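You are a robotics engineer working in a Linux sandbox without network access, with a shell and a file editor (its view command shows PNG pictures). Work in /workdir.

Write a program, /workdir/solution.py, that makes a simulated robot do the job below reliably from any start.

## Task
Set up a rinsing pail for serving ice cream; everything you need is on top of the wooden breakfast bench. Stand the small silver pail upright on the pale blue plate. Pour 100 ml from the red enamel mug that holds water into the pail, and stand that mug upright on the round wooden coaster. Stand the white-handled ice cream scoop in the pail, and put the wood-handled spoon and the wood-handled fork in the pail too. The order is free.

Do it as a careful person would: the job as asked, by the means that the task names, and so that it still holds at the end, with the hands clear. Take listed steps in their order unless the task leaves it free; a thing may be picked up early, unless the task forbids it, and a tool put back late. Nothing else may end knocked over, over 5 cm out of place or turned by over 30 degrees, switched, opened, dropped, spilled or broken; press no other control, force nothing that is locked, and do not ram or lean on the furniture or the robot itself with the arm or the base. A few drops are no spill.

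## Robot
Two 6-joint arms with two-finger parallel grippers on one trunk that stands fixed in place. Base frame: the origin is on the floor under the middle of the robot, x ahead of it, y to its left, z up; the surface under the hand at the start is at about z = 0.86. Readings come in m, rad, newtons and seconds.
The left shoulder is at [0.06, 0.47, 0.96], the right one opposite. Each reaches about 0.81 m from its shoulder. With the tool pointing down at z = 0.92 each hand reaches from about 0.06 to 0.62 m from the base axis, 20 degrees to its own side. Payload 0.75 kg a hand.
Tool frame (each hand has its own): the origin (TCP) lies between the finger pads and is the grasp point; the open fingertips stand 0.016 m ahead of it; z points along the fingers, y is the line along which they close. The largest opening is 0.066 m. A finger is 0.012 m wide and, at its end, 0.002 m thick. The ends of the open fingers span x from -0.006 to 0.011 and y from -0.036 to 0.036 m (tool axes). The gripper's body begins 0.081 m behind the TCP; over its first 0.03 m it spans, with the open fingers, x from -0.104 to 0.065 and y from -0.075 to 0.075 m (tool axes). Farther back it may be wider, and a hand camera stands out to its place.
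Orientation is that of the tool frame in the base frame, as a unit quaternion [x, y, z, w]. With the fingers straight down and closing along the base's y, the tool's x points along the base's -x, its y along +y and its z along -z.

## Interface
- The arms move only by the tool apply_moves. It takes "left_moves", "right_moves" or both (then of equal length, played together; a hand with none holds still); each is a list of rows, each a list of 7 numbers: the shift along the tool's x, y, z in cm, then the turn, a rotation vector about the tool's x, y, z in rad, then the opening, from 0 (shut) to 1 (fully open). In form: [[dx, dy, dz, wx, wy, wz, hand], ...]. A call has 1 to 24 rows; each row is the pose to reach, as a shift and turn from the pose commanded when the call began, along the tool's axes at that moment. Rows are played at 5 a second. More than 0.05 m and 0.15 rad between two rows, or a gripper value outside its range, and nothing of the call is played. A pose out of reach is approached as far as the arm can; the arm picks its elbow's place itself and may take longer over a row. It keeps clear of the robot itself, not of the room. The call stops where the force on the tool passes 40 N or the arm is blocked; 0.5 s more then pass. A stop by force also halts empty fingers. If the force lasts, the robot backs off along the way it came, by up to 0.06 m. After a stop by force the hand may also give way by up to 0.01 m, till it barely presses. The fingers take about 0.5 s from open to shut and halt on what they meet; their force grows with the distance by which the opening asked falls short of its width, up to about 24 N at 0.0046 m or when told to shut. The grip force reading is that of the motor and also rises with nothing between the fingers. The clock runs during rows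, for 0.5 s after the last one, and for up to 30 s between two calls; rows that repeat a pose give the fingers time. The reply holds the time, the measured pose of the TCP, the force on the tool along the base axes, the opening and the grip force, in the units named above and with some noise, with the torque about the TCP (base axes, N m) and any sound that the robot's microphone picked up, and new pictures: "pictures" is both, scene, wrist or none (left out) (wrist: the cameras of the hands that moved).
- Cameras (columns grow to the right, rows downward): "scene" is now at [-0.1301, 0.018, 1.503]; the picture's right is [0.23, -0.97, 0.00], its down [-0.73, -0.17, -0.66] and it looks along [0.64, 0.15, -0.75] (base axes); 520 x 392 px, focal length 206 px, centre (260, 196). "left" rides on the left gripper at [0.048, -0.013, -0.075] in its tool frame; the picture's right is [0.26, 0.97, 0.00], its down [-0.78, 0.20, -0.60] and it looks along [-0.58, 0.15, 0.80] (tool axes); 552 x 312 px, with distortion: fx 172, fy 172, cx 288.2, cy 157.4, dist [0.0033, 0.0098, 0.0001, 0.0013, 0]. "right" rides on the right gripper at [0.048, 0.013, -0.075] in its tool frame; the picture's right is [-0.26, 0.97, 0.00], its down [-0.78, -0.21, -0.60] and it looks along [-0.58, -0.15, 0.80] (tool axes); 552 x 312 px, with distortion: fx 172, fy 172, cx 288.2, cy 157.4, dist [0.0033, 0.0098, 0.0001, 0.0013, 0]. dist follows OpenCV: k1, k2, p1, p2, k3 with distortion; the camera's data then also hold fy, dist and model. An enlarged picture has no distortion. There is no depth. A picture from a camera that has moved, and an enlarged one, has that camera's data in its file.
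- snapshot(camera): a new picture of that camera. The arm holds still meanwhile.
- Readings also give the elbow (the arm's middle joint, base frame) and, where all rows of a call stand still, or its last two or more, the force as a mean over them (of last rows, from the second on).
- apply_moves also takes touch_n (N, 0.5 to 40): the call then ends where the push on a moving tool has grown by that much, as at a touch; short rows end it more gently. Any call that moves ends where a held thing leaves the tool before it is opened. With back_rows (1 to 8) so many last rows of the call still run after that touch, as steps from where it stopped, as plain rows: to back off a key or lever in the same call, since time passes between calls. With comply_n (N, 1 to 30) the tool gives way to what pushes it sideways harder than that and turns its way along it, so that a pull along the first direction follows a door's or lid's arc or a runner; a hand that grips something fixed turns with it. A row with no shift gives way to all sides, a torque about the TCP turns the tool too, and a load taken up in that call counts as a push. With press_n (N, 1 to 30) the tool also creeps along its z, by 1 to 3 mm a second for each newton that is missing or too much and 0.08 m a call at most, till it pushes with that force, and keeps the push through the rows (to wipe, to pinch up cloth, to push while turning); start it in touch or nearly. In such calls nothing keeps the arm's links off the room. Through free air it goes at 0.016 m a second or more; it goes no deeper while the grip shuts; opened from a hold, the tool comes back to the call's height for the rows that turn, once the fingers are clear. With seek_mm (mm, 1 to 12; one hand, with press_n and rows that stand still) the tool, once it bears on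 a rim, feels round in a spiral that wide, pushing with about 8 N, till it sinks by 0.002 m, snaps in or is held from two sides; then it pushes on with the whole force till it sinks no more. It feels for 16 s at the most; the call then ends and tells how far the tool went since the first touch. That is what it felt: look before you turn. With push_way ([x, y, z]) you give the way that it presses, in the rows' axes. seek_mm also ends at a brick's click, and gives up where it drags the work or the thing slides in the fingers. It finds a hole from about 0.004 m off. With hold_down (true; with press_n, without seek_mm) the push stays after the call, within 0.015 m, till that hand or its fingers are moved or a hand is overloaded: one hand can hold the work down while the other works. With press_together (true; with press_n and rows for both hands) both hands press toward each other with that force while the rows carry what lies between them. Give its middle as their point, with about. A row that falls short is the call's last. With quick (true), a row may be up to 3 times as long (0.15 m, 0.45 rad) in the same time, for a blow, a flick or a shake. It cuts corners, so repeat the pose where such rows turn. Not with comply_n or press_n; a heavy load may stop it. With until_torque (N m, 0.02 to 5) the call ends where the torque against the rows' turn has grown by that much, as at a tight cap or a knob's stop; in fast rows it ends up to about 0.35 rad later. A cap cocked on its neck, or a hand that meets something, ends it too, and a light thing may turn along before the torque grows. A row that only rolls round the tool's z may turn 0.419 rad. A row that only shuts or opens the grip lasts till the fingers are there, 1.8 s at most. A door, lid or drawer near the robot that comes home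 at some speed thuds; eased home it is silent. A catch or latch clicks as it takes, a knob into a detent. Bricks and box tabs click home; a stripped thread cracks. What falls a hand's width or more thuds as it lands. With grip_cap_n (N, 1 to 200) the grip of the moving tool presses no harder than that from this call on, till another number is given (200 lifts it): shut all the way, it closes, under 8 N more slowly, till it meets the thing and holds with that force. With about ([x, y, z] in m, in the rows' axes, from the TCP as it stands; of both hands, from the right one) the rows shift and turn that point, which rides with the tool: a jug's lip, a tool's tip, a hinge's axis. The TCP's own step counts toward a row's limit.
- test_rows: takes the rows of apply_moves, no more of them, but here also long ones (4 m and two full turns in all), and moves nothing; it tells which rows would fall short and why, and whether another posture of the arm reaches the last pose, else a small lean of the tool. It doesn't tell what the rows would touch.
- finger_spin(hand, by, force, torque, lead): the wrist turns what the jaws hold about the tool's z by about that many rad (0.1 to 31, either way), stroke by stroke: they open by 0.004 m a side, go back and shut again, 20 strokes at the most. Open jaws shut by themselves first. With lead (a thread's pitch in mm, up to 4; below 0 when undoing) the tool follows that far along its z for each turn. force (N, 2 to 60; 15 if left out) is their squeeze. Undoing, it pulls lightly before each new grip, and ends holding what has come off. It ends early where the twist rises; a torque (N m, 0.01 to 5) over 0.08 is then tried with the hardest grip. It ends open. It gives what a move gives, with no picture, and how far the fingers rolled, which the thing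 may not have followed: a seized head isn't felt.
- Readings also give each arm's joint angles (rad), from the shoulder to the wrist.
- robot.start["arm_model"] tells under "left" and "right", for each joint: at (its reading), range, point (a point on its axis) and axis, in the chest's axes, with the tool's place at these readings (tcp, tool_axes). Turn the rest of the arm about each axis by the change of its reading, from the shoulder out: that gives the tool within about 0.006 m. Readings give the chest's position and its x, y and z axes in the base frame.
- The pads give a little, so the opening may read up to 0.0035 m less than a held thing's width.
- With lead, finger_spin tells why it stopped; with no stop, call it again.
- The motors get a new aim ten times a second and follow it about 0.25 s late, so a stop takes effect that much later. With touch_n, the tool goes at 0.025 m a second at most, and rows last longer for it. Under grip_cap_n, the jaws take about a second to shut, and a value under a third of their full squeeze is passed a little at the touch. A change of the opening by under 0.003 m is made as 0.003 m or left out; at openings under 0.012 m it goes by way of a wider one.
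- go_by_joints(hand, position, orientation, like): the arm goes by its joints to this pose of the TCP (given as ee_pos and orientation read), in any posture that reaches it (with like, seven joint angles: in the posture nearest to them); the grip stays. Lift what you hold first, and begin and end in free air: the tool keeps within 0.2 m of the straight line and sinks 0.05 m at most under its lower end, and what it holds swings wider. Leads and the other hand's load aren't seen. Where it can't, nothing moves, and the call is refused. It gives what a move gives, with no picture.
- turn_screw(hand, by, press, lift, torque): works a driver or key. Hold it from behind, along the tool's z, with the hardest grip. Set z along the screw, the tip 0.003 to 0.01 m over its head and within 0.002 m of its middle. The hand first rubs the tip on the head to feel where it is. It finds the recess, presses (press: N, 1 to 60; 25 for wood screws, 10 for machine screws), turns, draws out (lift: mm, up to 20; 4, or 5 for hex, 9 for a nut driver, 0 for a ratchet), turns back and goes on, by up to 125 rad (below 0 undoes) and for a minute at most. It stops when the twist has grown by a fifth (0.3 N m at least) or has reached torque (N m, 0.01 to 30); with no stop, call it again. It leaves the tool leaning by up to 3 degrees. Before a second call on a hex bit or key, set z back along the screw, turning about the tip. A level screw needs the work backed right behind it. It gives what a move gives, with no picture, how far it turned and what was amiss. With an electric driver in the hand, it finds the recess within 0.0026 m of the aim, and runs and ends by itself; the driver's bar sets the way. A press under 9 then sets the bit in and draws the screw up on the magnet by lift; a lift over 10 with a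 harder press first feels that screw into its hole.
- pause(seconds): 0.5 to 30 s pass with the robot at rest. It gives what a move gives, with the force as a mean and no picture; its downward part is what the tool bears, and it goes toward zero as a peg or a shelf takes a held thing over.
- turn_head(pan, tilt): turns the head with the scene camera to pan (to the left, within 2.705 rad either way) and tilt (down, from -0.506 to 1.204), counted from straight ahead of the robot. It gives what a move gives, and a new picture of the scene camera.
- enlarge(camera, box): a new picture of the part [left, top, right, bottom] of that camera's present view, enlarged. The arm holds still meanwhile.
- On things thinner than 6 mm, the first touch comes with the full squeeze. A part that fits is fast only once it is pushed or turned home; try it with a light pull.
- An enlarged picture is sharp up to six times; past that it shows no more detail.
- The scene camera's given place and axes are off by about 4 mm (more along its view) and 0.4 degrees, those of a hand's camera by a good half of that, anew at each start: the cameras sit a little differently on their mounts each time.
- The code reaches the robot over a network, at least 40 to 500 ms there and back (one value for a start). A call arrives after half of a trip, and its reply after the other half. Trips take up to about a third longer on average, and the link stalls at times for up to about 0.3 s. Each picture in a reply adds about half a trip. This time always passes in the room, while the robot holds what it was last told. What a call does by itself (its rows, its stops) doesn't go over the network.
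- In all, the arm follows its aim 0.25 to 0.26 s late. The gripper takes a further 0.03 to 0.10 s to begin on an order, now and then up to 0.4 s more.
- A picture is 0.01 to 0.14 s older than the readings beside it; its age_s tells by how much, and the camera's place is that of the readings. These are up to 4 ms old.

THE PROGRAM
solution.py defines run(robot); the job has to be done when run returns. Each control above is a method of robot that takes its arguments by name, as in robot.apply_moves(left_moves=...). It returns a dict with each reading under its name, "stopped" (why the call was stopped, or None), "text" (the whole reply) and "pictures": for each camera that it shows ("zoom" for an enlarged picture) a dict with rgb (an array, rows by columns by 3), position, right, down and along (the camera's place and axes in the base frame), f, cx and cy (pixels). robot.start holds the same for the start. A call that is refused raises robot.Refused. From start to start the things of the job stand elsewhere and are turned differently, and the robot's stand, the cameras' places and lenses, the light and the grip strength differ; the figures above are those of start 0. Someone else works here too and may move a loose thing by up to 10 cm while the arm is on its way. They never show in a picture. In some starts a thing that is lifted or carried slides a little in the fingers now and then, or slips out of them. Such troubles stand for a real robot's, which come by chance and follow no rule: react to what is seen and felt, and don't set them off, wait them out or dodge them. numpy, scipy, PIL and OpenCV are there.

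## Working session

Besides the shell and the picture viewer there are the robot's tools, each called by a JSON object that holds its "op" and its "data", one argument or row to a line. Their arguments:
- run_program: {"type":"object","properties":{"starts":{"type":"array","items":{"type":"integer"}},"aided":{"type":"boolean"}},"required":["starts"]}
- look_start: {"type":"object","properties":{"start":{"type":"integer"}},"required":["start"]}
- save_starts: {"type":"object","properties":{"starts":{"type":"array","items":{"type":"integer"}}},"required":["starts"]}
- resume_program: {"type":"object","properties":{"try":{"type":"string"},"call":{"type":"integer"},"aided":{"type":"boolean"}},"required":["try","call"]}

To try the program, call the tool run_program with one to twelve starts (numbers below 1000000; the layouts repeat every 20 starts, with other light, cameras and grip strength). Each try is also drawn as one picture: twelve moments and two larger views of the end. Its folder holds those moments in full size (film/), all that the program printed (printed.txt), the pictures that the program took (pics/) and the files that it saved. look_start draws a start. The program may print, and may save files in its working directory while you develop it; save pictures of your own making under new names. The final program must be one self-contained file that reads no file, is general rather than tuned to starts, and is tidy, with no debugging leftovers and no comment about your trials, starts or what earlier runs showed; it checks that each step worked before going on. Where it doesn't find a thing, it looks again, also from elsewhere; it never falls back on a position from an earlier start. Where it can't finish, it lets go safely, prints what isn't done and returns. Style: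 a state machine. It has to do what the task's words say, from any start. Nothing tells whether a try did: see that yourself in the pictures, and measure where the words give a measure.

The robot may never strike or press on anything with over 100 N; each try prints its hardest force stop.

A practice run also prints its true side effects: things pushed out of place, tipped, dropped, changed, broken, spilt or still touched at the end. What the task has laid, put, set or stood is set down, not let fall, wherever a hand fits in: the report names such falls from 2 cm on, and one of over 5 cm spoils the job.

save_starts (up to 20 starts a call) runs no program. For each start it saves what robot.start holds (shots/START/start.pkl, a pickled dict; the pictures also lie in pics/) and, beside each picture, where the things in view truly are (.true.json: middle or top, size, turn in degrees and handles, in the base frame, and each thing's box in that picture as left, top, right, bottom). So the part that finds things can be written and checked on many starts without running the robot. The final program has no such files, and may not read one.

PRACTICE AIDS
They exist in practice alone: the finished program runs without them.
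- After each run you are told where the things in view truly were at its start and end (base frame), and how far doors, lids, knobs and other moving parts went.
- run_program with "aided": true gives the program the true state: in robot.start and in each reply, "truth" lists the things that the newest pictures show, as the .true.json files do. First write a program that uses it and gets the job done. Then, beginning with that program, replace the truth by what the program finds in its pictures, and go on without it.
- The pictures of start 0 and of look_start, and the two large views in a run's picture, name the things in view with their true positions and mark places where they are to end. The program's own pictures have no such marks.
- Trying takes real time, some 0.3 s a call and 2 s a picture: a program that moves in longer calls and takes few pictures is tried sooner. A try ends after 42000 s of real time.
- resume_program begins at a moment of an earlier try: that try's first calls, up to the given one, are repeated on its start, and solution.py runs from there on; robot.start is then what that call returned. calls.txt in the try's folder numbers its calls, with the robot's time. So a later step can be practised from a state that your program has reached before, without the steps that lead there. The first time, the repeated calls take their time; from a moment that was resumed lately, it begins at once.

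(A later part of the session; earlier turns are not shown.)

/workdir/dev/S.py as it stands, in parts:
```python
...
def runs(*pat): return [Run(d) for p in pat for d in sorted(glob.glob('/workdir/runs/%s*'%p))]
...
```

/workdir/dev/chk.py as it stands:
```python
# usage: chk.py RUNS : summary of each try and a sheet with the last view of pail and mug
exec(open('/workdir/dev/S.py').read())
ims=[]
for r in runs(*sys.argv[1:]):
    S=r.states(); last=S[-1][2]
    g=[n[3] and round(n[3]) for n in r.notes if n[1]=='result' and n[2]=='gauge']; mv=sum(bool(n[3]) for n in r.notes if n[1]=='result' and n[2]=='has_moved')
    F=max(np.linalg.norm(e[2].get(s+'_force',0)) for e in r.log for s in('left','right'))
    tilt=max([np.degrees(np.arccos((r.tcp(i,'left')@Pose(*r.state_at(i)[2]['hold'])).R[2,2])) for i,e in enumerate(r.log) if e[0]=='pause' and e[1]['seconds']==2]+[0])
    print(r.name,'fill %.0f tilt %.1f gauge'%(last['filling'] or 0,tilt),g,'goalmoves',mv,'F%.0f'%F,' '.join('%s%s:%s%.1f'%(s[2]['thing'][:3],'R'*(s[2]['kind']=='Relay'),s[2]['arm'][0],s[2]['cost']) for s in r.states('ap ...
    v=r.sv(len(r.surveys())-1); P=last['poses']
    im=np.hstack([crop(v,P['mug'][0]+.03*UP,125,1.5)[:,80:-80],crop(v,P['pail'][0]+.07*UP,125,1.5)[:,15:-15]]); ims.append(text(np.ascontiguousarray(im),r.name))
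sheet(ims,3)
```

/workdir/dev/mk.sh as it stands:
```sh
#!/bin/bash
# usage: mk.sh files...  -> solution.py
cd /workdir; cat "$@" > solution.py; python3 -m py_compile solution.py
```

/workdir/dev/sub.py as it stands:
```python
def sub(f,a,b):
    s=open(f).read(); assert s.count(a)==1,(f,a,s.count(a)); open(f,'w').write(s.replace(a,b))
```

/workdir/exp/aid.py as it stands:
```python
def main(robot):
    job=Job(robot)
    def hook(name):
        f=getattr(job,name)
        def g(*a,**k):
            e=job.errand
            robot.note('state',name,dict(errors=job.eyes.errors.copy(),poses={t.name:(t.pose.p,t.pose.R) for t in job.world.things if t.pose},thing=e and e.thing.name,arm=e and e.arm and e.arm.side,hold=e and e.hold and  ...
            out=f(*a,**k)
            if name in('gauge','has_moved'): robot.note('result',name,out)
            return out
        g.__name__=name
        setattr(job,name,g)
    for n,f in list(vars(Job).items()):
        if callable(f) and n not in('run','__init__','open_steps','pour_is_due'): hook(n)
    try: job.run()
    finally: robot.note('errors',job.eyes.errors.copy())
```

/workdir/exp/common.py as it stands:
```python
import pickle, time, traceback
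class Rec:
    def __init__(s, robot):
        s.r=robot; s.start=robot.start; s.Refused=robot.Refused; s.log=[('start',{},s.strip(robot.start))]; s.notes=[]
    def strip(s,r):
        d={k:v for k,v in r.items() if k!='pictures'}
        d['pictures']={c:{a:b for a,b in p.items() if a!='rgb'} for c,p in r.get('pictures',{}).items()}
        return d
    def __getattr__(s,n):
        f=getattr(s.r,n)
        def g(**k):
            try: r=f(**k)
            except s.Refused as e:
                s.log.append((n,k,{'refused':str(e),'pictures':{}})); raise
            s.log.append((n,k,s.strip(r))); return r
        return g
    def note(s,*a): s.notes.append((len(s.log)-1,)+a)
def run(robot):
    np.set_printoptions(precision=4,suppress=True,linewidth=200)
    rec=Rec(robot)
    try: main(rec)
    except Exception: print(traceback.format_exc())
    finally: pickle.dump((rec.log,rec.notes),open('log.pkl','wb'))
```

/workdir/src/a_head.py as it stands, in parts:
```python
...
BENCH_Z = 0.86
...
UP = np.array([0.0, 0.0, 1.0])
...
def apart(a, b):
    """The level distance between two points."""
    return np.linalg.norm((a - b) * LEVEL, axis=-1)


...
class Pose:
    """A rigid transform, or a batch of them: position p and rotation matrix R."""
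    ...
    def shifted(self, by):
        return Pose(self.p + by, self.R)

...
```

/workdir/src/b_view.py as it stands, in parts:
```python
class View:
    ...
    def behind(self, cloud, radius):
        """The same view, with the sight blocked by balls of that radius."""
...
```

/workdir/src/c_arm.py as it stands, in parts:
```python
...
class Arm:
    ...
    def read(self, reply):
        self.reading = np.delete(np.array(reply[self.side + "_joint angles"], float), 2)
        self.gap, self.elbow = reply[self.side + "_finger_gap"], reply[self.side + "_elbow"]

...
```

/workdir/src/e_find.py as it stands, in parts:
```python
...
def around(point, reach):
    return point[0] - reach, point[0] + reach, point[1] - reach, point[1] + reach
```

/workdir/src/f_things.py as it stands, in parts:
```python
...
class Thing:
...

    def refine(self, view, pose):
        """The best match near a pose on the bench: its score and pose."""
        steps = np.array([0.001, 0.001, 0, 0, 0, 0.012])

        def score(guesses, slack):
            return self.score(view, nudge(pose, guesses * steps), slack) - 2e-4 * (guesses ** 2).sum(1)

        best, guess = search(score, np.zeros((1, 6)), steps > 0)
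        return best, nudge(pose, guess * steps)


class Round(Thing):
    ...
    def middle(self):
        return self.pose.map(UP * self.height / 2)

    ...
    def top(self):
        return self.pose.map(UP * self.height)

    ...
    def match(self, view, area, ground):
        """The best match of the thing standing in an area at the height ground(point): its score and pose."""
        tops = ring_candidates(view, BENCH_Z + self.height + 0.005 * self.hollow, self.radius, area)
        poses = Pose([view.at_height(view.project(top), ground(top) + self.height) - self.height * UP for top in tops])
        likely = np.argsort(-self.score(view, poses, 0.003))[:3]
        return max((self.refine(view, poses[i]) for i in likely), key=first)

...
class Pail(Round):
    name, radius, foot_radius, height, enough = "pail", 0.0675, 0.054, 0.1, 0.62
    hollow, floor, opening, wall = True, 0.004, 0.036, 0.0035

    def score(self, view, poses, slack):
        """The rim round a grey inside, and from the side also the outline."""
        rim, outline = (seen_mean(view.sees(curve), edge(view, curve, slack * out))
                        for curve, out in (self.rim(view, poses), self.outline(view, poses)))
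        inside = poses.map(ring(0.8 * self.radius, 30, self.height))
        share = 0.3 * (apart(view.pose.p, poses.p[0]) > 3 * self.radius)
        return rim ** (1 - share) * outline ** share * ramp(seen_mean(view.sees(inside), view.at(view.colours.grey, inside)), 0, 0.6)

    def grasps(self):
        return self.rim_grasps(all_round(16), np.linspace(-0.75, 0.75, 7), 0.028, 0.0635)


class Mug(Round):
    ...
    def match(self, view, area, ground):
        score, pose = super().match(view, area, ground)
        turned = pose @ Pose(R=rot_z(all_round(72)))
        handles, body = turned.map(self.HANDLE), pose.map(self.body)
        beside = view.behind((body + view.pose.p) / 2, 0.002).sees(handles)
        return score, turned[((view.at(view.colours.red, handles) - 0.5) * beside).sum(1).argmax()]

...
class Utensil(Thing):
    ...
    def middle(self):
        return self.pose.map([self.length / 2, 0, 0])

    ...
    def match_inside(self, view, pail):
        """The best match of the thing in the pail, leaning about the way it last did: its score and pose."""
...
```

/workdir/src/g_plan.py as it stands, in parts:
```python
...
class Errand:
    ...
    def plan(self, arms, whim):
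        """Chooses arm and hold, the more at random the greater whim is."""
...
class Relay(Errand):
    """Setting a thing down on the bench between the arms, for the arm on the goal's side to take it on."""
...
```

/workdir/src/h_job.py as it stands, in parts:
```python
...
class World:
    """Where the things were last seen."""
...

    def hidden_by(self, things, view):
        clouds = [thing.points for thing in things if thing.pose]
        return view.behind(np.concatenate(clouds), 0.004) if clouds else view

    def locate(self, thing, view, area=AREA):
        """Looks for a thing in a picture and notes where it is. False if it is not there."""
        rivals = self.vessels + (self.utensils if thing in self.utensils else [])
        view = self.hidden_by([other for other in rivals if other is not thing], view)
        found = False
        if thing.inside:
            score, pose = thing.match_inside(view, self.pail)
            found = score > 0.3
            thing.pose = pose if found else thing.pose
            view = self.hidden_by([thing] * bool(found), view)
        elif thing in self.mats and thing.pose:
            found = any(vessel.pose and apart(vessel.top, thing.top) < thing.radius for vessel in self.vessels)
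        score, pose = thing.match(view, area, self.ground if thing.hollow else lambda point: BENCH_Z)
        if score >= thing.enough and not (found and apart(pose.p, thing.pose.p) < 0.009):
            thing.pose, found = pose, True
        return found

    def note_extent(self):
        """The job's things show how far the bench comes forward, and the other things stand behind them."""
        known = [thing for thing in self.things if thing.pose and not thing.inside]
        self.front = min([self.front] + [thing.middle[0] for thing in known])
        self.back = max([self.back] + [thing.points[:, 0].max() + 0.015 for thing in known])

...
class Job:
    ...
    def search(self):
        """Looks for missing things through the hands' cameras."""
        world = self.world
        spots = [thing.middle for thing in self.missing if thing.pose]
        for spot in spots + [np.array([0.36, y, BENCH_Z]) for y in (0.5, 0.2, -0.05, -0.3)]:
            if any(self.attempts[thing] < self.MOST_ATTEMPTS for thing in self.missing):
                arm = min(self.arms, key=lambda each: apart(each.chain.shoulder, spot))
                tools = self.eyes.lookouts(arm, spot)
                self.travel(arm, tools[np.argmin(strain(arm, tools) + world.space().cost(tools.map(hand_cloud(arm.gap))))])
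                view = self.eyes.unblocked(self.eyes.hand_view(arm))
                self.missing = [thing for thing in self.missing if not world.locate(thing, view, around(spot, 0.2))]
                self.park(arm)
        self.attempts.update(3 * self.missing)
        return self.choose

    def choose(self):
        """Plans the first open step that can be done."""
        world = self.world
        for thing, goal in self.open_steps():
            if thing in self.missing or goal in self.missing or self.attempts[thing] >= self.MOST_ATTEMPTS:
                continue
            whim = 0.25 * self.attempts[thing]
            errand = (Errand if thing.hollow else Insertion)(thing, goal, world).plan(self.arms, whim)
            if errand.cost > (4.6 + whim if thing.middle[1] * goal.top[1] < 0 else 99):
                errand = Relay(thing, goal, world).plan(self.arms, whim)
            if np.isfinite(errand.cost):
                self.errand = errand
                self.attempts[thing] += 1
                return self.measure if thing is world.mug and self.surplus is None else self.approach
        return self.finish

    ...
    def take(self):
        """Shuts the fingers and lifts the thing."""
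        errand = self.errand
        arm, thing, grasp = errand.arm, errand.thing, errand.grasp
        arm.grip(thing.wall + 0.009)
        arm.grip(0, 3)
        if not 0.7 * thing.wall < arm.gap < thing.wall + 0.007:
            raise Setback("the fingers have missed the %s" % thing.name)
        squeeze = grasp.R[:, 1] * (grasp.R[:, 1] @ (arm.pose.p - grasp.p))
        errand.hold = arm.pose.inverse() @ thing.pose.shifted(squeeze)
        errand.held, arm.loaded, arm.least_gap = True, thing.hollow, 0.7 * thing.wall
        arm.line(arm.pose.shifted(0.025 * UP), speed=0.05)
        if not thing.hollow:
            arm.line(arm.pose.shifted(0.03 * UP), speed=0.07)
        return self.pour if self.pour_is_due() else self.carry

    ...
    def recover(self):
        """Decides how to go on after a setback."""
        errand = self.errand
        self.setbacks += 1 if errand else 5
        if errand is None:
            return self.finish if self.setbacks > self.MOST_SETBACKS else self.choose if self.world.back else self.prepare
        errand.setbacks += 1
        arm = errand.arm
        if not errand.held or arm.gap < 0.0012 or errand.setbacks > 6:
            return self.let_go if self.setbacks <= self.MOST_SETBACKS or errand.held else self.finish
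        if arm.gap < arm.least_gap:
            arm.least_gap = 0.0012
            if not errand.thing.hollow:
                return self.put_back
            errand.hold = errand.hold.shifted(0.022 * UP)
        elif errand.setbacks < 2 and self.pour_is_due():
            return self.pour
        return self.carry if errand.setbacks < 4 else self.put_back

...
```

View /tmp/a.png

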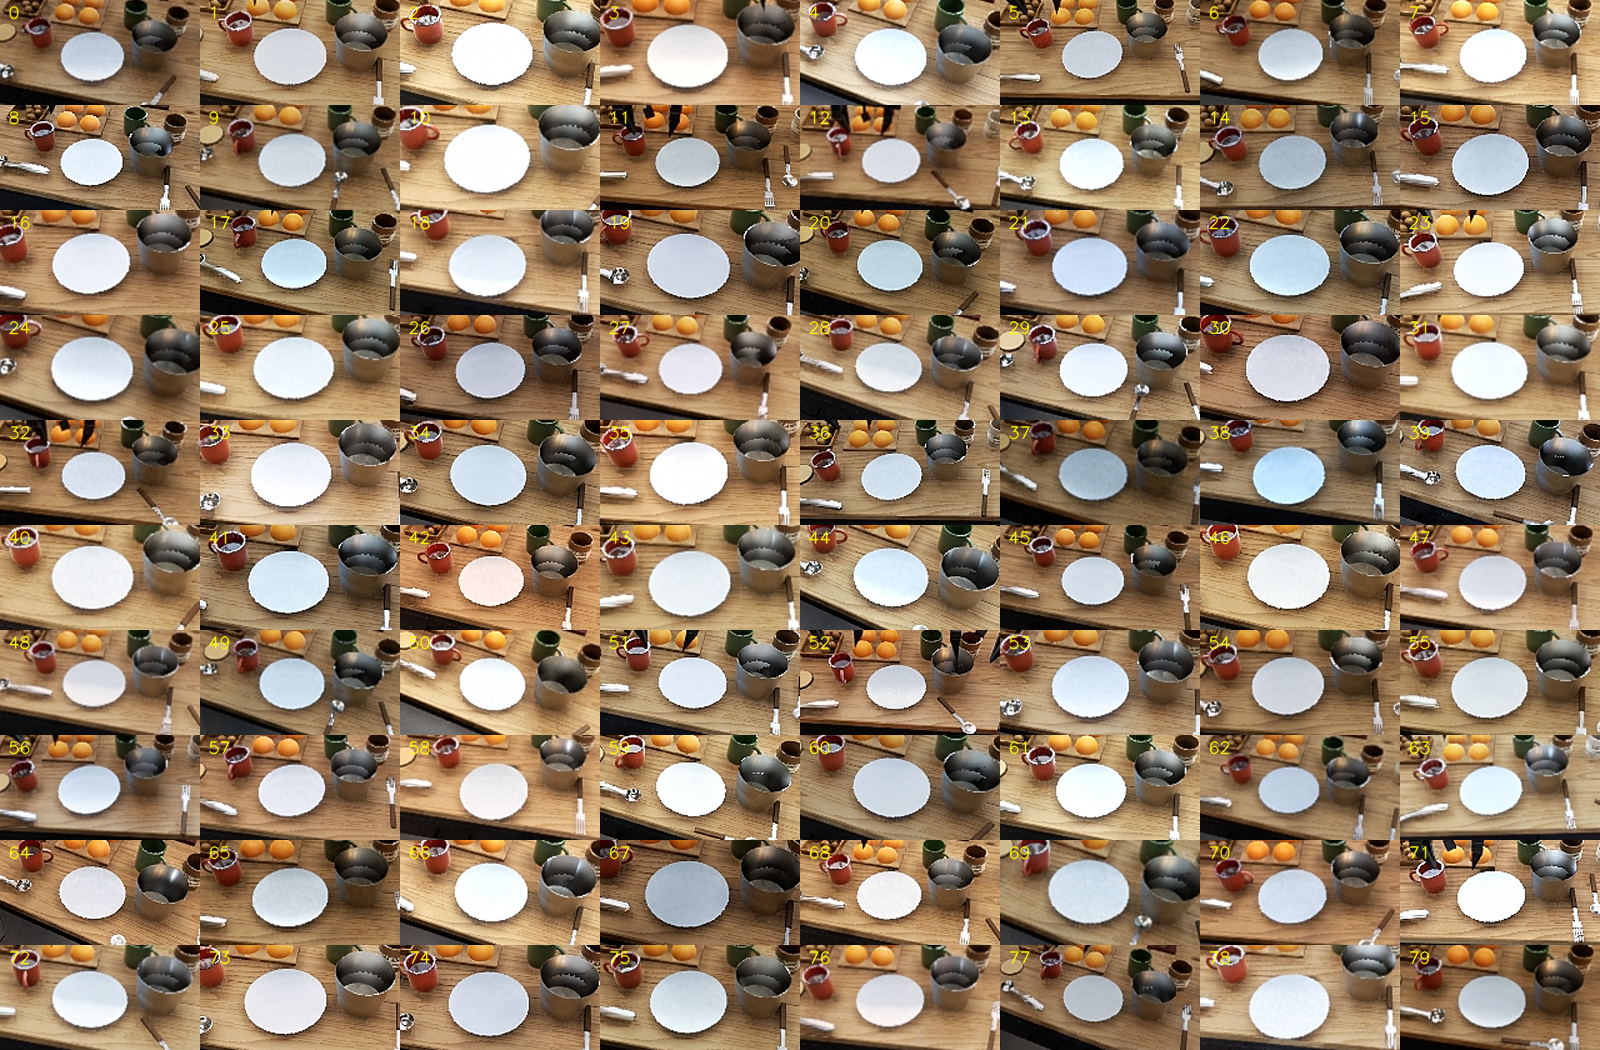

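```bash
cd /workdir; cat > dev/ev6.py <<'E'
# true and false scores in the pail
exec(open('/workdir/dev/S.py').read())
for r in runs(*sys.argv[1:]):
    S=r.states(); SV=r.surveys(); out=[]
    for k,(i,n,s) in enumerate(S):
        if n=='let_go' and s['kind']=='Insertion' and S[k-1][1]=='insert':
            r.err=s['errors']; w=World()
            for t in w.things: t.pose=Pose(*s['poses'][t.name])
            t=[u for u in w.utensils if u.name==s['thing']][0]; a=[j for j,I in enumerate(SV) if I[0]>i][0]
            sc=[t.match_inside(w.hidden_by([o for o in w.vessels+w.utensils if o is not t],r.sv(j)),w.pail)[0] for j in(a,a-1)]
            out.append('%s %.2f/%.2f'%(t.name,*sc))
    print(r.name,*out,flush=True)
E
python3 dev/ev6.py 019 020
```

```text
019_start0 scoop 0.64/0.13 fork 0.44/0.12 spoon 0.65/0.31
019_start4 scoop 0.72/0.16 fork 0.62/0.19 spoon 0.50/0.52
019_start8 scoop 0.81/0.13 fork 0.61/0.13 spoon 0.52/0.52
020_start10 scoop 0.67/0.16 fork 0.74/0.13 spoon 0.75/0.52
020_start11 scoop 0.29/0.06 fork 0.47/0.08
020_start12 scoop 0.71/0.12 fork 0.65/0.10 spoon 0.73/0.49
020_start14 scoop 0.44/0.13 fork 0.75/0.13 spoon 0.78/0.58
020_start17 scoop 0.55/0.12 fork 0.61/0.13 spoon 0.58/0.43
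020_start19 scoop 0.60/0.19 fork 0.88/0.15 spoon 0.69/0.63
```

```bash
cd /workdir && python3 - <<'E'
exec(open('dev/sub.py').read())
s=open('src/h_job.py').read()
a=s.index('    def hidden_by'); b=s.index('    def note_extent')
s=s[:a]+'''    def locate(self, thing, view, area=AREA):
        """Looks for a thing in a picture and notes where it is. False if it is not there."""
        for other in self.vessels + (self.utensils if thing in self.utensils else []):
            if other.pose and other is not thing:
                view = other.hiding(view)
        found = False
        if thing.inside:
            score, pose = thing.match_inside(view, self.pail)
            if score > 0.22:
                thing.pose, found = pose, True
                view = thing.hiding(view)
        elif thing in self.mats and thing.pose:
            found = any(vessel.pose and apart(vessel.top, thing.top) < thing.radius for vessel in self.vessels)
        if thing.pose:
            area = (area[0], min(area[1], self.back + 0.02), *area[2:])
        score, pose = thing.match(view, area, self.ground if thing.hollow else lambda point: BENCH_Z)
        if score >= thing.enough and not (found and apart(pose.p, thing.pose.p) < 0.009):
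            thing.pose, found = pose, True
        return found

'''+s[b:]
open('src/h_job.py','w').write(s)
sub('src/f_things.py','''    def refine(self, view, pose):''','''    def hiding(self, view):
        """The view without what this hides. A utensil counts as nearer than it is, so that no other is taken for it."""
        share = 1.0 if self.hollow else 0.7
        return view.behind(view.pose.p + share * (self.points - view.pose.p), share * 0.004)

    def refine(self, view, pose):''')
sub('src/f_things.py','0.054, 0.1, 0.62','0.054, 0.1, 0.5')
sub('dev/ev6.py',"w.hidden_by([o for o in w.vessels+w.utensils if o is not t],r.sv(j))","functools.reduce(lambda v,o:o.hiding(v),[o for o in w.vessels+w.utensils if o is not t],r.sv(j))")
E
cat > dev/ev7.py <<'E'
# true score / best false score (thing masked) in the second survey
exec(open('/workdir/dev/S.py').read())
for r in runs(*sys.argv[1:]):
    s=r.states('approach')[0][2]; r.err=s['errors']; w=World(); v0=r.sv(1); out=[]
    for t in w.things: t.pose=Pose(*s['poses'][t.name])
    w.note_extent(); area=(.12,w.back+.02,-.6,.8)
    for t in w.things:
        v=functools.reduce(lambda v,o:o.hiding(v),[o for o in w.vessels+w.utensils*(t in w.utensils) if o is not t],v0)
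        g=w.ground if t.hollow else lambda p:BENCH_Z
        a=t.match(v,area,g); b=t.match(v.behind((t.points+v.pose.p)/2,.006),area,g)
        out.append('%s %.2f/%.2f'%(t.name[:3],a[0],b[0]))
    print(r.name,*out,flush=True)
E
python3 dev/ev6.py 019 020 > /tmp/p0.txt & python3 dev/ev7.py 019 020; wait; cat /tmp/p0.txt
```

```text
019_start0 pla 0.97/0.17 coa 0.54/0.23 pai 0.76/0.40 mug 0.91/0.00 sco 0.60/0.27 for 0.80/0.16 spo 0.73/0.16
019_start4 pla 0.95/0.16 coa 0.50/0.13 pai 0.76/0.41 mug 0.79/0.07 sco 0.57/0.15 for 0.80/0.44 spo 0.81/0.54
019_start8 pla 0.98/0.15 coa 0.66/0.14 pai 0.81/0.46 mug 0.90/0.00 sco 0.67/0.11 for 0.79/0.35 spo 0.76/0.38
020_start10 pla 0.97/0.20 coa 0.45/0.19 pai 0.78/0.39 mug 0.88/0.22 sco 0.65/0.12 for 0.81/0.26 spo 0.78/0.24
020_start11 pla 0.98/0.17 coa 0.61/0.23 pai 0.66/0.41 mug 0.90/0.23 sco 0.51/0.18 for 0.70/0.28 spo 0.65/0.28
020_start12 pla 0.97/0.25 coa 0.50/0.19 pai 0.75/0.40 mug 0.87/0.38 sco 0.61/0.13 for 0.83/0.21 spo 0.69/0.29
020_start14 pla 0.97/0.20 coa 0.49/0.15 pai 0.81/0.40 mug 0.86/0.20 sco 0.56/0.13 for 0.84/0.18 spo 0.78/0.18
020_start17 pla 0.98/0.10 coa 0.63/0.23 pai 0.80/0.39 mug 0.91/0.00 sco 0.52/0.11 for 0.87/0.16 spo 0.78/0.18
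020_start19 pla 0.98/0.10 coa 0.56/0.20 pai 0.79/0.37 mug 0.92/0.35 sco 0.59/0.10 for 0.90/0.20 spo 0.85/0.56
019_start0 scoop 0.64/0.13 fork 0.44/0.09 spoon 0.48/0.19
019_start4 scoop 0.72/0.16 fork 0.63/0.13 spoon 0.18/0.20
019_start8 scoop 0.81/0.13 fork 0.61/0.09 spoon 0.49/0.10
020_start10 scoop 0.67/0.16 fork 0.78/0.10 spoon 0.48/0.13
020_start11 scoop 0.29/0.06 fork 0.47/0.08
020_start12 scoop 0.71/0.12 fork 0.67/0.07 spoon 0.60/0.08
020_start14 scoop 0.44/0.13 fork 0.83/0.13 spoon 0.63/0.17
020_start17 scoop 0.55/0.12 fork 0.60/0.16 spoon 0.10/0.06
020_start19 scoop 0.60/0.19 fork 0.84/0.13 spoon 0.50/0.15
```

```bash
cd /workdir && python3 - <<'E'
exec(open('dev/sub.py').read())
sub('src/h_job.py','''                self.missing = [thing for thing in self.missing if not world.locate(thing, view, around(spot, 0.2))]
''','''                sought = [thing for thing in world.things if thing in self.missing or thing.inside]
                found = [thing for thing in sought if world.locate(thing, view, around(spot, 0.2))]
                self.missing = [thing for thing in self.missing if thing not in found]
''')
sub('src/h_job.py','if not 0.7 * thing.wall < arm.gap','if not 0.55 * thing.wall < arm.gap')
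sub('src/h_job.py','True, thing.hollow, 0.7 * thing.wall','True, thing.hollow, min(0.7 * thing.wall, 0.92 * arm.gap)')
sub('src/h_job.py','''            if not errand.thing.hollow:
                return self.put_back
            errand.hold = errand.hold.shifted(0.022 * UP)
''','''            errand.hold = errand.hold.shifted(0.022 * errand.thing.hollow * UP)
            if errand.thing is not self.world.pail:
                return self.put_back
''')
sub('src/h_job.py','''            if errand.cost > (4.6 + whim if thing.middle[1] * goal.top[1] < 0 else 99):
                errand = Relay(thing, goal, world).plan(self.arms, whim)
''','''            if errand.cost > (4.6 + whim if thing.middle[1] * goal.top[1] < 0 else 99):
                relay = Relay(thing, goal, world).plan(self.arms, whim)
                errand = relay if relay.cost < errand.cost else errand
''')
E
dev/mk.sh src/*.py exp/common.py exp/aid.py
```

```text
(no output)
```

{"op": "run_program", "data": {
  "starts": [42,52,67,37,33,78,69,31],
  "aided": true
}}

```text
start 42: the program ran to its end; ended at 629 s after 368 calls; force stops 0; side effects: none; picture: runs/024_start42/film.png
truly, at the start (base frame, m): ice pail middle [0.43, 0.02, 0.91], turned 90.0 degrees; dessert plate middle [0.39, 0.2, 0.866], turned 90.0 degrees; enamel camping mug middle [0.4, 0.394, 0.897], turned 102.0 degrees; birch coaster middle [0.368, 0.621, 0.864], turned 27.0 degrees; ice cream scoop middle [0.271, 0.45, 0.873], turned 95.0 degrees; wood-handled spoon middle [0.322, -0.143, 0.864], turned 83.0 degrees; wood-handled fork middle [0.336, -0.045, 0.864], turned 90.0 degrees; enamel water jug middle [0.573, -0.38, 0.945], turned -150.0 degrees; batter jug middle [0.583, -0.618, 0.92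], turned -110.0 degrees; halved orange middle [0.558, 0.345, 0.892], turned -150.0 degrees; halved orange middle [0.558, 0.255, 0.892], turned 170.0 degrees; walnut middle [0.538, 0.482, 0.881], turned 130.0 degrees; walnut middle [0.568, 0.466, 0.881], turned -20.0 degrees
truly, at the end (base frame, m): ice pail middle [0.391, 0.199, 0.923], turned 75.0 degrees; dessert plate middle [0.39, 0.2, 0.866], turned 90.0 degrees; enamel camping mug middle [0.365, 0.64, 0.906], turned 105.0 degrees; birch coaster middle [0.368, 0.621, 0.864], turned 27.0 degrees; ice cream scoop middle [0.408, 0.221, 0.949], turned -89.0 degrees; wood-handled spoon middle [0.372, 0.171, 0.954], turned 2.0 degrees; wood-handled fork middle [0.401, 0.174, 0.951], turned 114.0 degrees
truly, parts that move: coffee brewer switch turns from 0 (shut) to 50 (open) degrees: -0 at the start, -0 to -0 on the way, -0 at the end; breakfast bench third top drawer slides from 0 (shut) to 710 (open) mm: 0 at the start, 0 to 0 on the way, 0 at the end; coffee mill crank turns from 0 (shut) to 360 (open) degrees: 0 at the start, 0 to 0 on the way, 0 at the end; waffle iron lid turns from 0 (shut) to 100 (open) degrees: -0 at the start, -0 to -0 on the way, -0 at the end; breakfast bench second top drawer slides from 0 (shut) to 710 (open) mm: 0 at the start, 0 to 0 on the way, 0 at the end
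Setback in take: stopped in row 5 (right hand): the held thing left the tool; the commanded pose is now the measured one
The rinsing pail is set up.

start 52: the program ran to its end; ended at 966 s after 508 calls; force stops 0; side effects: none; picture: runs/024_start52/film.png
truly, at the start (base frame, m): ice pail middle [0.48, -0.08, 0.91], turned 90.0 degrees; dessert plate middle [0.44, 0.1, 0.866], turned 90.0 degrees; enamel camping mug middle [0.465, 0.284, 0.897], turned -167.0 degrees; birch coaster middle [0.45, 0.44, 0.864], turned 60.0 degrees; ice cream scoop middle [0.33, 0.369, 0.873], turned 100.0 degrees; wood-handled spoon middle [0.339, -0.097, 0.864], turned 128.0 degrees; wood-handled fork middle [0.377, -0.262, 0.864], turned -110.0 degrees; halved orange middle [0.608, 0.155, 0.892], turned 170.0 degrees; halved orange middle [0.608, 0.245, 0.892], turned -150.0 degrees; stoneware mug middle [0.611, -0.025, 0.905], turned -120.0 degrees; walnut middle [0.588, 0.382, 0.881], turned 130.0 degrees; coffee bean jar middle [0.62, -0.15, 0.903], turned -90.0 degrees
truly, at the end (base frame, m): ice pail middle [0.431, 0.097, 0.923], turned 147.0 degrees; dessert plate middle [0.44, 0.1, 0.866], turned 90.0 degrees; enamel camping mug middle [0.454, 0.46, 0.906], turned 74.0 degrees; birch coaster middle [0.45, 0.44, 0.864], turned 60.0 degrees; ice cream scoop middle [0.455, 0.116, 0.949], turned -103.0 degrees; wood-handled spoon middle [0.33, -0.077, 0.865], turned -180.0 degrees; wood-handled fork middle [0.43, 0.067, 0.945], turned -165.0 degrees
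truly, parts that move: breakfast bench third top drawer slides from 0 (shut) to 710 (open) mm: 0 at the start, 0 to 0 on the way, 0 at the end; coffee mill crank turns from 0 (shut) to 360 (open) degrees: 0 at the start, 0 to 0 on the way, 0 at the end; breakfast bench second top drawer slides from 0 (shut) to 710 (open) mm: 0 at the start, 0 to 0 on the way, 0 at the end
Setback in take: the fingers have missed the pail
Not done: the spoon is not in the pail.

start 67: the program ran to its end; ended at 538 s after 262 calls; force stops 0; side effects: none; picture: runs/024_start67/film.png
truly, at the start (base frame, m): ice pail middle [0.38, -0.03, 0.91], turned 90.0 degrees; dessert plate middle [0.34, 0.15, 0.866], turned 90.0 degrees; enamel camping mug middle [0.379, 0.352, 0.897], turned -65.0 degrees; birch coaster middle [0.315, 0.54, 0.864], turned 115.0 degrees; ice cream scoop middle [0.26, 0.36, 0.873], turned 90.0 degrees; wood-handled spoon middle [0.236, -0.215, 0.864], turned -139.0 degrees; wood-handled fork middle [0.286, -0.095, 0.864], turned 90.0 degrees; enamel water jug middle [0.523, -0.43, 0.945], turned -150.0 degrees; halved orange middle [0.508, 0.295, 0.892], turned -150.0 degrees; halved orange middle [0.508, 0.205, 0.892], turned 170.0 degrees; walnut middle [0.488, 0.432, 0.881], turned 130.0 degrees; walnut middle [0.518, 0.416, 0.881], turned -20.0 degrees; batter jug middle [0.533, -0.668, 0.92], turned -110.0 degrees; walnut middle [0.516, 0.451, 0.881], turned 80.0 degrees; small cutting board middle [0.55, 0.25, 0.867], turned 90.0 degrees; walnut middle [0.549, 0.433, 0.881], turned -170.0 degrees
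truly, at the end (base frame, m): ice pail middle [0.338, 0.151, 0.923], turned 70.0 degrees; dessert plate middle [0.34, 0.15, 0.866], turned 90.0 degrees; enamel camping mug middle [0.334, 0.545, 0.906], turned 16.0 degrees; birch coaster middle [0.315, 0.54, 0.864], turned 115.0 degrees; ice cream scoop middle [0.357, 0.171, 0.949], turned -93.0 degrees; wood-handled spoon middle [0.326, 0.142, 0.937], turned -178.0 degrees; wood-handled fork middle [0.358, 0.129, 0.951], turned 150.0 degrees
truly, parts that move: coffee brewer switch turns from 0 (shut) to 50 (open) degrees: -0 at the start, -0 to -0 on the way, -0 at the end; breakfast bench third top drawer slides from 0 (shut) to 710 (open) mm: 0 at the start, 0 to 0 on the way, 0 at the end; waffle iron switch turns from 0 (shut) to 50 (open) degrees: -0 at the start, -0 to -0 on the way, -0 at the end
Setback in approach: the fork has been moved
The rinsing pail is set up.

start 37: the program ran to its end; ended at 444 s after 230 calls; force stops 0; side effects: none; picture: runs/024_start37/film.png
truly, at the start (base frame, m): ice pail middle [0.43, 0.02, 0.91], turned 90.0 degrees; dessert plate middle [0.39, 0.2, 0.866], turned 90.0 degrees; enamel camping mug middle [0.431, 0.387, 0.897], turned 177.0 degrees; birch coaster middle [0.414, 0.542, 0.864], turned -2.0 degrees; ice cream scoop middle [0.298, 0.421, 0.873], turned 77.0 degrees; wood-handled spoon middle [0.296, -0.191, 0.864], turned -98.0 degrees; wood-handled fork middle [0.394, -0.102, 0.864], turned -89.0 degrees; enamel water jug middle [0.573, -0.38, 0.945], turned -150.0 degrees; halved orange middle [0.558, 0.255, 0.892], turned 170.0 degrees; halved orange middle [0.558, 0.345, 0.892], turned -150.0 degrees; batter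 jug middle [0.583, -0.618, 0.92], turned -110.0 degrees; walnut middle [0.538, 0.482, 0.881], turned 130.0 degrees; small cutting board middle [0.6, 0.3, 0.867], turned 90.0 degrees; walnut middle [0.568, 0.466, 0.881], turned -20.0 degrees; stoneware mug middle [0.561, 0.075, 0.905], turned -120.0 degrees; walnut middle [0.566, 0.501, 0.881], turned 80.0 degrees
truly, at the end (base frame, m): ice pail middle [0.387, 0.193, 0.923], turned 71.0 degrees; dessert plate middle [0.39, 0.2, 0.866], turned 90.0 degrees; enamel camping mug middle [0.398, 0.541, 0.906], turned 180.0 degrees; birch coaster middle [0.414, 0.542, 0.864], turned -2.0 degrees; ice cream scoop middle [0.411, 0.212, 0.95], turned -104.0 degrees; wood-handled spoon middle [0.378, 0.173, 0.937], turned 49.0 degrees; wood-handled fork middle [0.397, 0.175, 0.943], turned 25.0 degrees
truly, parts that move: waffle iron lid turns from 0 (shut) to 100 (open) degrees: -0 at the start, -0 to -0 on the way, -0 at the end; breakfast bench third top drawer slides from 0 (shut) to 710 (open) mm: 0 at the start, 0 to 0 on the way, 0 at the end; coffee brewer switch turns from 0 (shut) to 50 (open) degrees: -0 at the start, -0 to -0 on the way, -0 at the end; coffee mill crank turns from 0 (shut) to 360 (open) degrees: 0 at the start, 0 to 0 on the way, 0 at the end
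The rinsing pail is set up.

start 33: the program ran to its end; ended at 600 s after 292 calls; force stops 0; side effects: none; picture: runs/024_start33/film.png
truly, at the start (base frame, m): ice pail middle [0.38, -0.03, 0.91], turned 90.0 degrees; dessert plate middle [0.34, 0.15, 0.866], turned 90.0 degrees; enamel camping mug middle [0.37, 0.373, 0.897], turned 128.0 degrees; birch coaster middle [0.374, 0.524, 0.864], turned -155.0 degrees; ice cream scoop middle [0.238, 0.39, 0.873], turned -99.0 degrees; wood-handled spoon middle [0.29, -0.249, 0.864], turned 57.0 degrees; wood-handled fork middle [0.288, -0.128, 0.864], turned 91.0 degrees; enamel water jug middle [0.523, -0.43, 0.945], turned -150.0 degrees; halved orange middle [0.508, 0.295, 0.892], turned -150.0 degrees; halved orange middle [0.508, 0.205, 0.892], turned 170.0 degrees; walnut middle [0.488, 0.432, 0.881], turned 130.0 degrees; walnut middle [0.518, 0.416, 0.881], turned -20.0 degrees; small cutting board middle [0.55, 0.25, 0.867], turned 90.0 degrees; batter jug middle [0.533, -0.668, 0.92], turned -110.0 degrees; walnut middle [0.516, 0.451, 0.881], turned 80.0 degrees; halved orange middle [0.593, 0.295, 0.892], turned 130.0 degrees
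truly, at the end (base frame, m): ice pail middle [0.34, 0.147, 0.923], turned 76.0 degrees; dessert plate middle [0.34, 0.15, 0.866], turned 90.0 degrees; enamel camping mug middle [0.353, 0.514, 0.906], turned -142.0 degrees; birch coaster middle [0.374, 0.524, 0.864], turned -155.0 degrees; ice cream scoop middle [0.363, 0.166, 0.95], turned -101.0 degrees; wood-handled spoon middle [0.32, 0.133, 0.942], turned -21.0 degrees; wood-handled fork middle [0.348, 0.127, 0.943], turned 38.0 degrees
truly, parts that move: breakfast bench third top drawer slides from 0 (shut) to 710 (open) mm: 0 at the start, 0 to 0 on the way, 0 at the end; waffle iron switch turns from 0 (shut) to 50 (open) degrees: -0 at the start, -0 to -0 on the way, -0 at the end; breakfast bench second top drawer slides from 0 (shut) to 710 (open) mm: 0 at the start, 0 to 0 on the way, 0 at the end
Setback in approach: the pail has been moved
The rinsing pail is set up.

start 78: the program ran to its end; ended at 724 s after 362 calls; force stops 0; side effects: none; picture: runs/024_start78/film.png
truly, at the start (base frame, m): ice pail middle [0.43, -0.03, 0.91], turned 90.0 degrees; dessert plate middle [0.337, 0.158, 0.866], turned -93.0 degrees; enamel camping mug middle [0.43, 0.348, 0.897], turned 90.0 degrees; birch coaster middle [0.42, 0.495, 0.864], turned -31.0 degrees; ice cream scoop middle [0.31, 0.439, 0.873], turned 95.0 degrees; wood-handled spoon middle [0.371, -0.226, 0.864], turned 38.0 degrees; wood-handled fork middle [0.336, -0.095, 0.864], turned 90.0 degrees; enamel water jug middle [0.573, -0.43, 0.945], turned -150.0 degrees; halved orange middle [0.558, 0.205, 0.892], turned 170.0 degrees; halved orange middle [0.558, 0.295, 0.892], turned -150.0 degrees;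 batter jug middle [0.583, -0.668, 0.92], turned -110.0 degrees; walnut middle [0.538, 0.432, 0.881], turned 130.0 degrees; stoneware mug middle [0.561, 0.025, 0.905], turned -120.0 degrees; small cutting board middle [0.6, 0.25, 0.867], turned 90.0 degrees; ground coffee jar middle [0.57, -0.23, 0.903], turned -90.0 degrees
truly, at the end (base frame, m): ice pail middle [0.335, 0.154, 0.923], turned 112.0 degrees; dessert plate middle [0.337, 0.158, 0.866], turned -93.0 degrees; enamel camping mug middle [0.42, 0.511, 0.906], turned 90.0 degrees; birch coaster middle [0.42, 0.495, 0.864], turned -31.0 degrees; ice cream scoop middle [0.357, 0.175, 0.95], turned -92.0 degrees; wood-handled spoon middle [0.316, 0.125, 0.955], turned 0.0 degrees; wood-handled fork middle [0.345, 0.129, 0.95], turned 128.0 degrees
truly, parts that move: breakfast bench third top drawer slides from 0 (shut) to 710 (open) mm: 0 at the start, 0 to 0 on the way, 0 at the end; coffee mill crank turns from 0 (shut) to 360 (open) degrees: 0 at the start, 0 to 0 on the way, 0 at the end; breakfast bench second top drawer slides from 0 (shut) to 710 (open) mm: 0 at the start, 0 to 0 on the way, 0 at the end
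The rinsing pail is set up.

start 69: the program ran to its end; ended at 466 s after 231 calls; force stops 0; side effects: none; picture: runs/024_start69/film.png
truly, at the start (base frame, m): ice pail middle [0.38, 0.02, 0.91], turned 90.0 degrees; dessert plate middle [0.34, 0.2, 0.866], turned 90.0 degrees; enamel camping mug middle [0.35, 0.363, 0.897], turned -176.0 degrees; birch coaster middle [0.38, 0.492, 0.864], turned 90.0 degrees; ice cream scoop middle [0.277, 0.529, 0.873], turned -78.0 degrees; wood-handled spoon middle [0.243, 0.048, 0.864], turned -92.0 degrees; wood-handled fork middle [0.283, -0.111, 0.864], turned 115.0 degrees; enamel water jug middle [0.523, -0.38, 0.945], turned -150.0 degrees; halved orange middle [0.508, 0.345, 0.892], turned -150.0 degrees; halved orange middle [0.508, 0.255, 0.892], turned 170.0 degrees; walnut middle [0.488, 0.482, 0.881], turned 130.0 degrees; batter jug middle [0.533, -0.618, 0.92], turned -110.0 degrees; walnut middle [0.518, 0.466, 0.881], turned -20.0 degrees; walnut middle [0.516, 0.501, 0.881], turned 80.0 degrees; small cutting board middle [0.55, 0.3, 0.867], turned 90.0 degrees; walnut middle [0.549, 0.483, 0.881], turned -170.0 degrees
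truly, at the end (base frame, m): ice pail middle [0.346, 0.201, 0.923], turned 79.0 degrees; dessert plate middle [0.34, 0.2, 0.866], turned 90.0 degrees; enamel camping mug middle [0.376, 0.507, 0.906], turned 104.0 degrees; birch coaster middle [0.38, 0.492, 0.864], turned 90.0 degrees; ice cream scoop middle [0.369, 0.221, 0.949], turned -105.0 degrees; wood-handled spoon middle [0.322, 0.183, 0.953], turned -17.0 degrees; wood-handled fork middle [0.354, 0.173, 0.95], turned 133.0 degrees
truly, parts that move: breakfast bench third top drawer slides from 0 (shut) to 710 (open) mm: 0 at the start, 0 to 0 on the way, 0 at the end; coffee mill crank turns from 0 (shut) to 360 (open) degrees: 0 at the start, 0 to 0 on the way, 0 at the end
The rinsing pail is set up.

start 31: the program ran to its end; ended at 790 s after 452 calls; force stops 0; side effects: none; picture: runs/024_start31/film.png
truly, at the start (base frame, m): ice pail middle [0.48, -0.08, 0.91], turned 90.0 degrees; dessert plate middle [0.44, 0.1, 0.866], turned 90.0 degrees; enamel camping mug middle [0.48, 0.298, 0.897], turned 90.0 degrees; birch coaster middle [0.481, 0.459, 0.864], turned -13.0 degrees; ice cream scoop middle [0.343, 0.361, 0.873], turned 103.0 degrees; wood-handled spoon middle [0.459, -0.212, 0.864], turned 87.0 degrees; wood-handled fork middle [0.386, -0.145, 0.864], turned 90.0 degrees; enamel water jug middle [0.623, -0.48, 0.945], turned -150.0 degrees; halved orange middle [0.608, 0.245, 0.892], turned -150.0 degrees; halved orange middle [0.608, 0.155, 0.892], turned 170.0 degrees; walnut middle [0.588, 0.382, 0.881], turned 130.0 degrees
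truly, at the end (base frame, m): ice pail middle [0.442, 0.086, 0.923], turned 72.0 degrees; dessert plate middle [0.44, 0.1, 0.866], turned 90.0 degrees; enamel camping mug middle [0.473, 0.472, 0.906], turned 105.0 degrees; birch coaster middle [0.481, 0.459, 0.864], turned -13.0 degrees; ice cream scoop middle [0.459, 0.108, 0.948], turned -93.0 degrees; wood-handled spoon middle [0.346, -0.098, 0.865], turned -180.0 degrees; wood-handled fork middle [0.45, 0.059, 0.946], turned 41.0 degrees
truly, parts that move: breakfast bench third top drawer slides from 0 (shut) to 710 (open) mm: 0 at the start, 0 to 0 on the way, 0 at the end; coffee mill crank turns from 0 (shut) to 360 (open) degrees: 0 at the start, 0 to 0 on the way, 0 at the end; breakfast bench second top drawer slides from 0 (shut) to 710 (open) mm: 0 at the start, 0 to 0 on the way, 0 at the end
Setback in take: stopped in row 5 (right hand): the held thing left the tool; the commanded pose is now the measured one
Setback in approach: the spoon has been moved
Not done: the spoon is not in the pail.
```

```bash
cd /workdir; python3 dev/chk.py 024
```

```text
024_start31 fill 137 tilt 71.0 gauge [13] goalmoves 0 F34 pai:r1.6 mug:l1.5 sco:l2.3 for:r3.0 spoR:r2.5 spoR:r2.3 spoR:r2.3 spoR:r2.4 spoR:r2.4 spoR:r2.5 spoR:r2.6
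024_start33 fill 146 tilt 67.8 gauge [63] goalmoves 0 F28 pai:l1.5 pai:l1.5 mug:l1.5 sco:l2.4 for:r3.2 spoR:r2.3 spo:l3.9
024_start37 fill 130 tilt 73.7 gauge [34] goalmoves 0 F25 pai:l1.5 mug:l1.5 sco:l2.3 for:r3.0 spo:r3.2
024_start42 fill 132 tilt 73.5 gauge [10] goalmoves 0 F25 pai:l1.5 mug:l1.5 sco:l2.3 for:r3.7 spoR:r1.8 spoR:r1.9 spo:l3.6
024_start52 fill 146 tilt 68.0 gauge [50] goalmoves 0 F28 pai:l1.7 pai:r1.8 mug:l1.4 sco:l2.3 for:r2.9 spoR:r2.4 spoR:r2.2 spoR:r2.2 spoR:r2.2 spoR:r2.3 spoR:r2.7 spoR:r2.2
024_start67 fill 131 tilt 73.5 gauge [41] goalmoves 0 F23 pai:l1.5 mug:l1.5 sco:l2.5 for:r3.0 for:r3.4 spo:r4.0
024_start69 fill 144 tilt 68.6 gauge [50] goalmoves 0 F23 pai:l1.5 mug:l1.7 sco:l2.0 for:r3.1 spo:l3.4
024_start78 fill 141 tilt 69.8 gauge [49] goalmoves 0 F26 pai:l1.6 mug:l1.5 sco:l2.3 for:r3.0 spoR:r2.5 spoR:r2.2 spoR:r2.2 spo:l5.1
```

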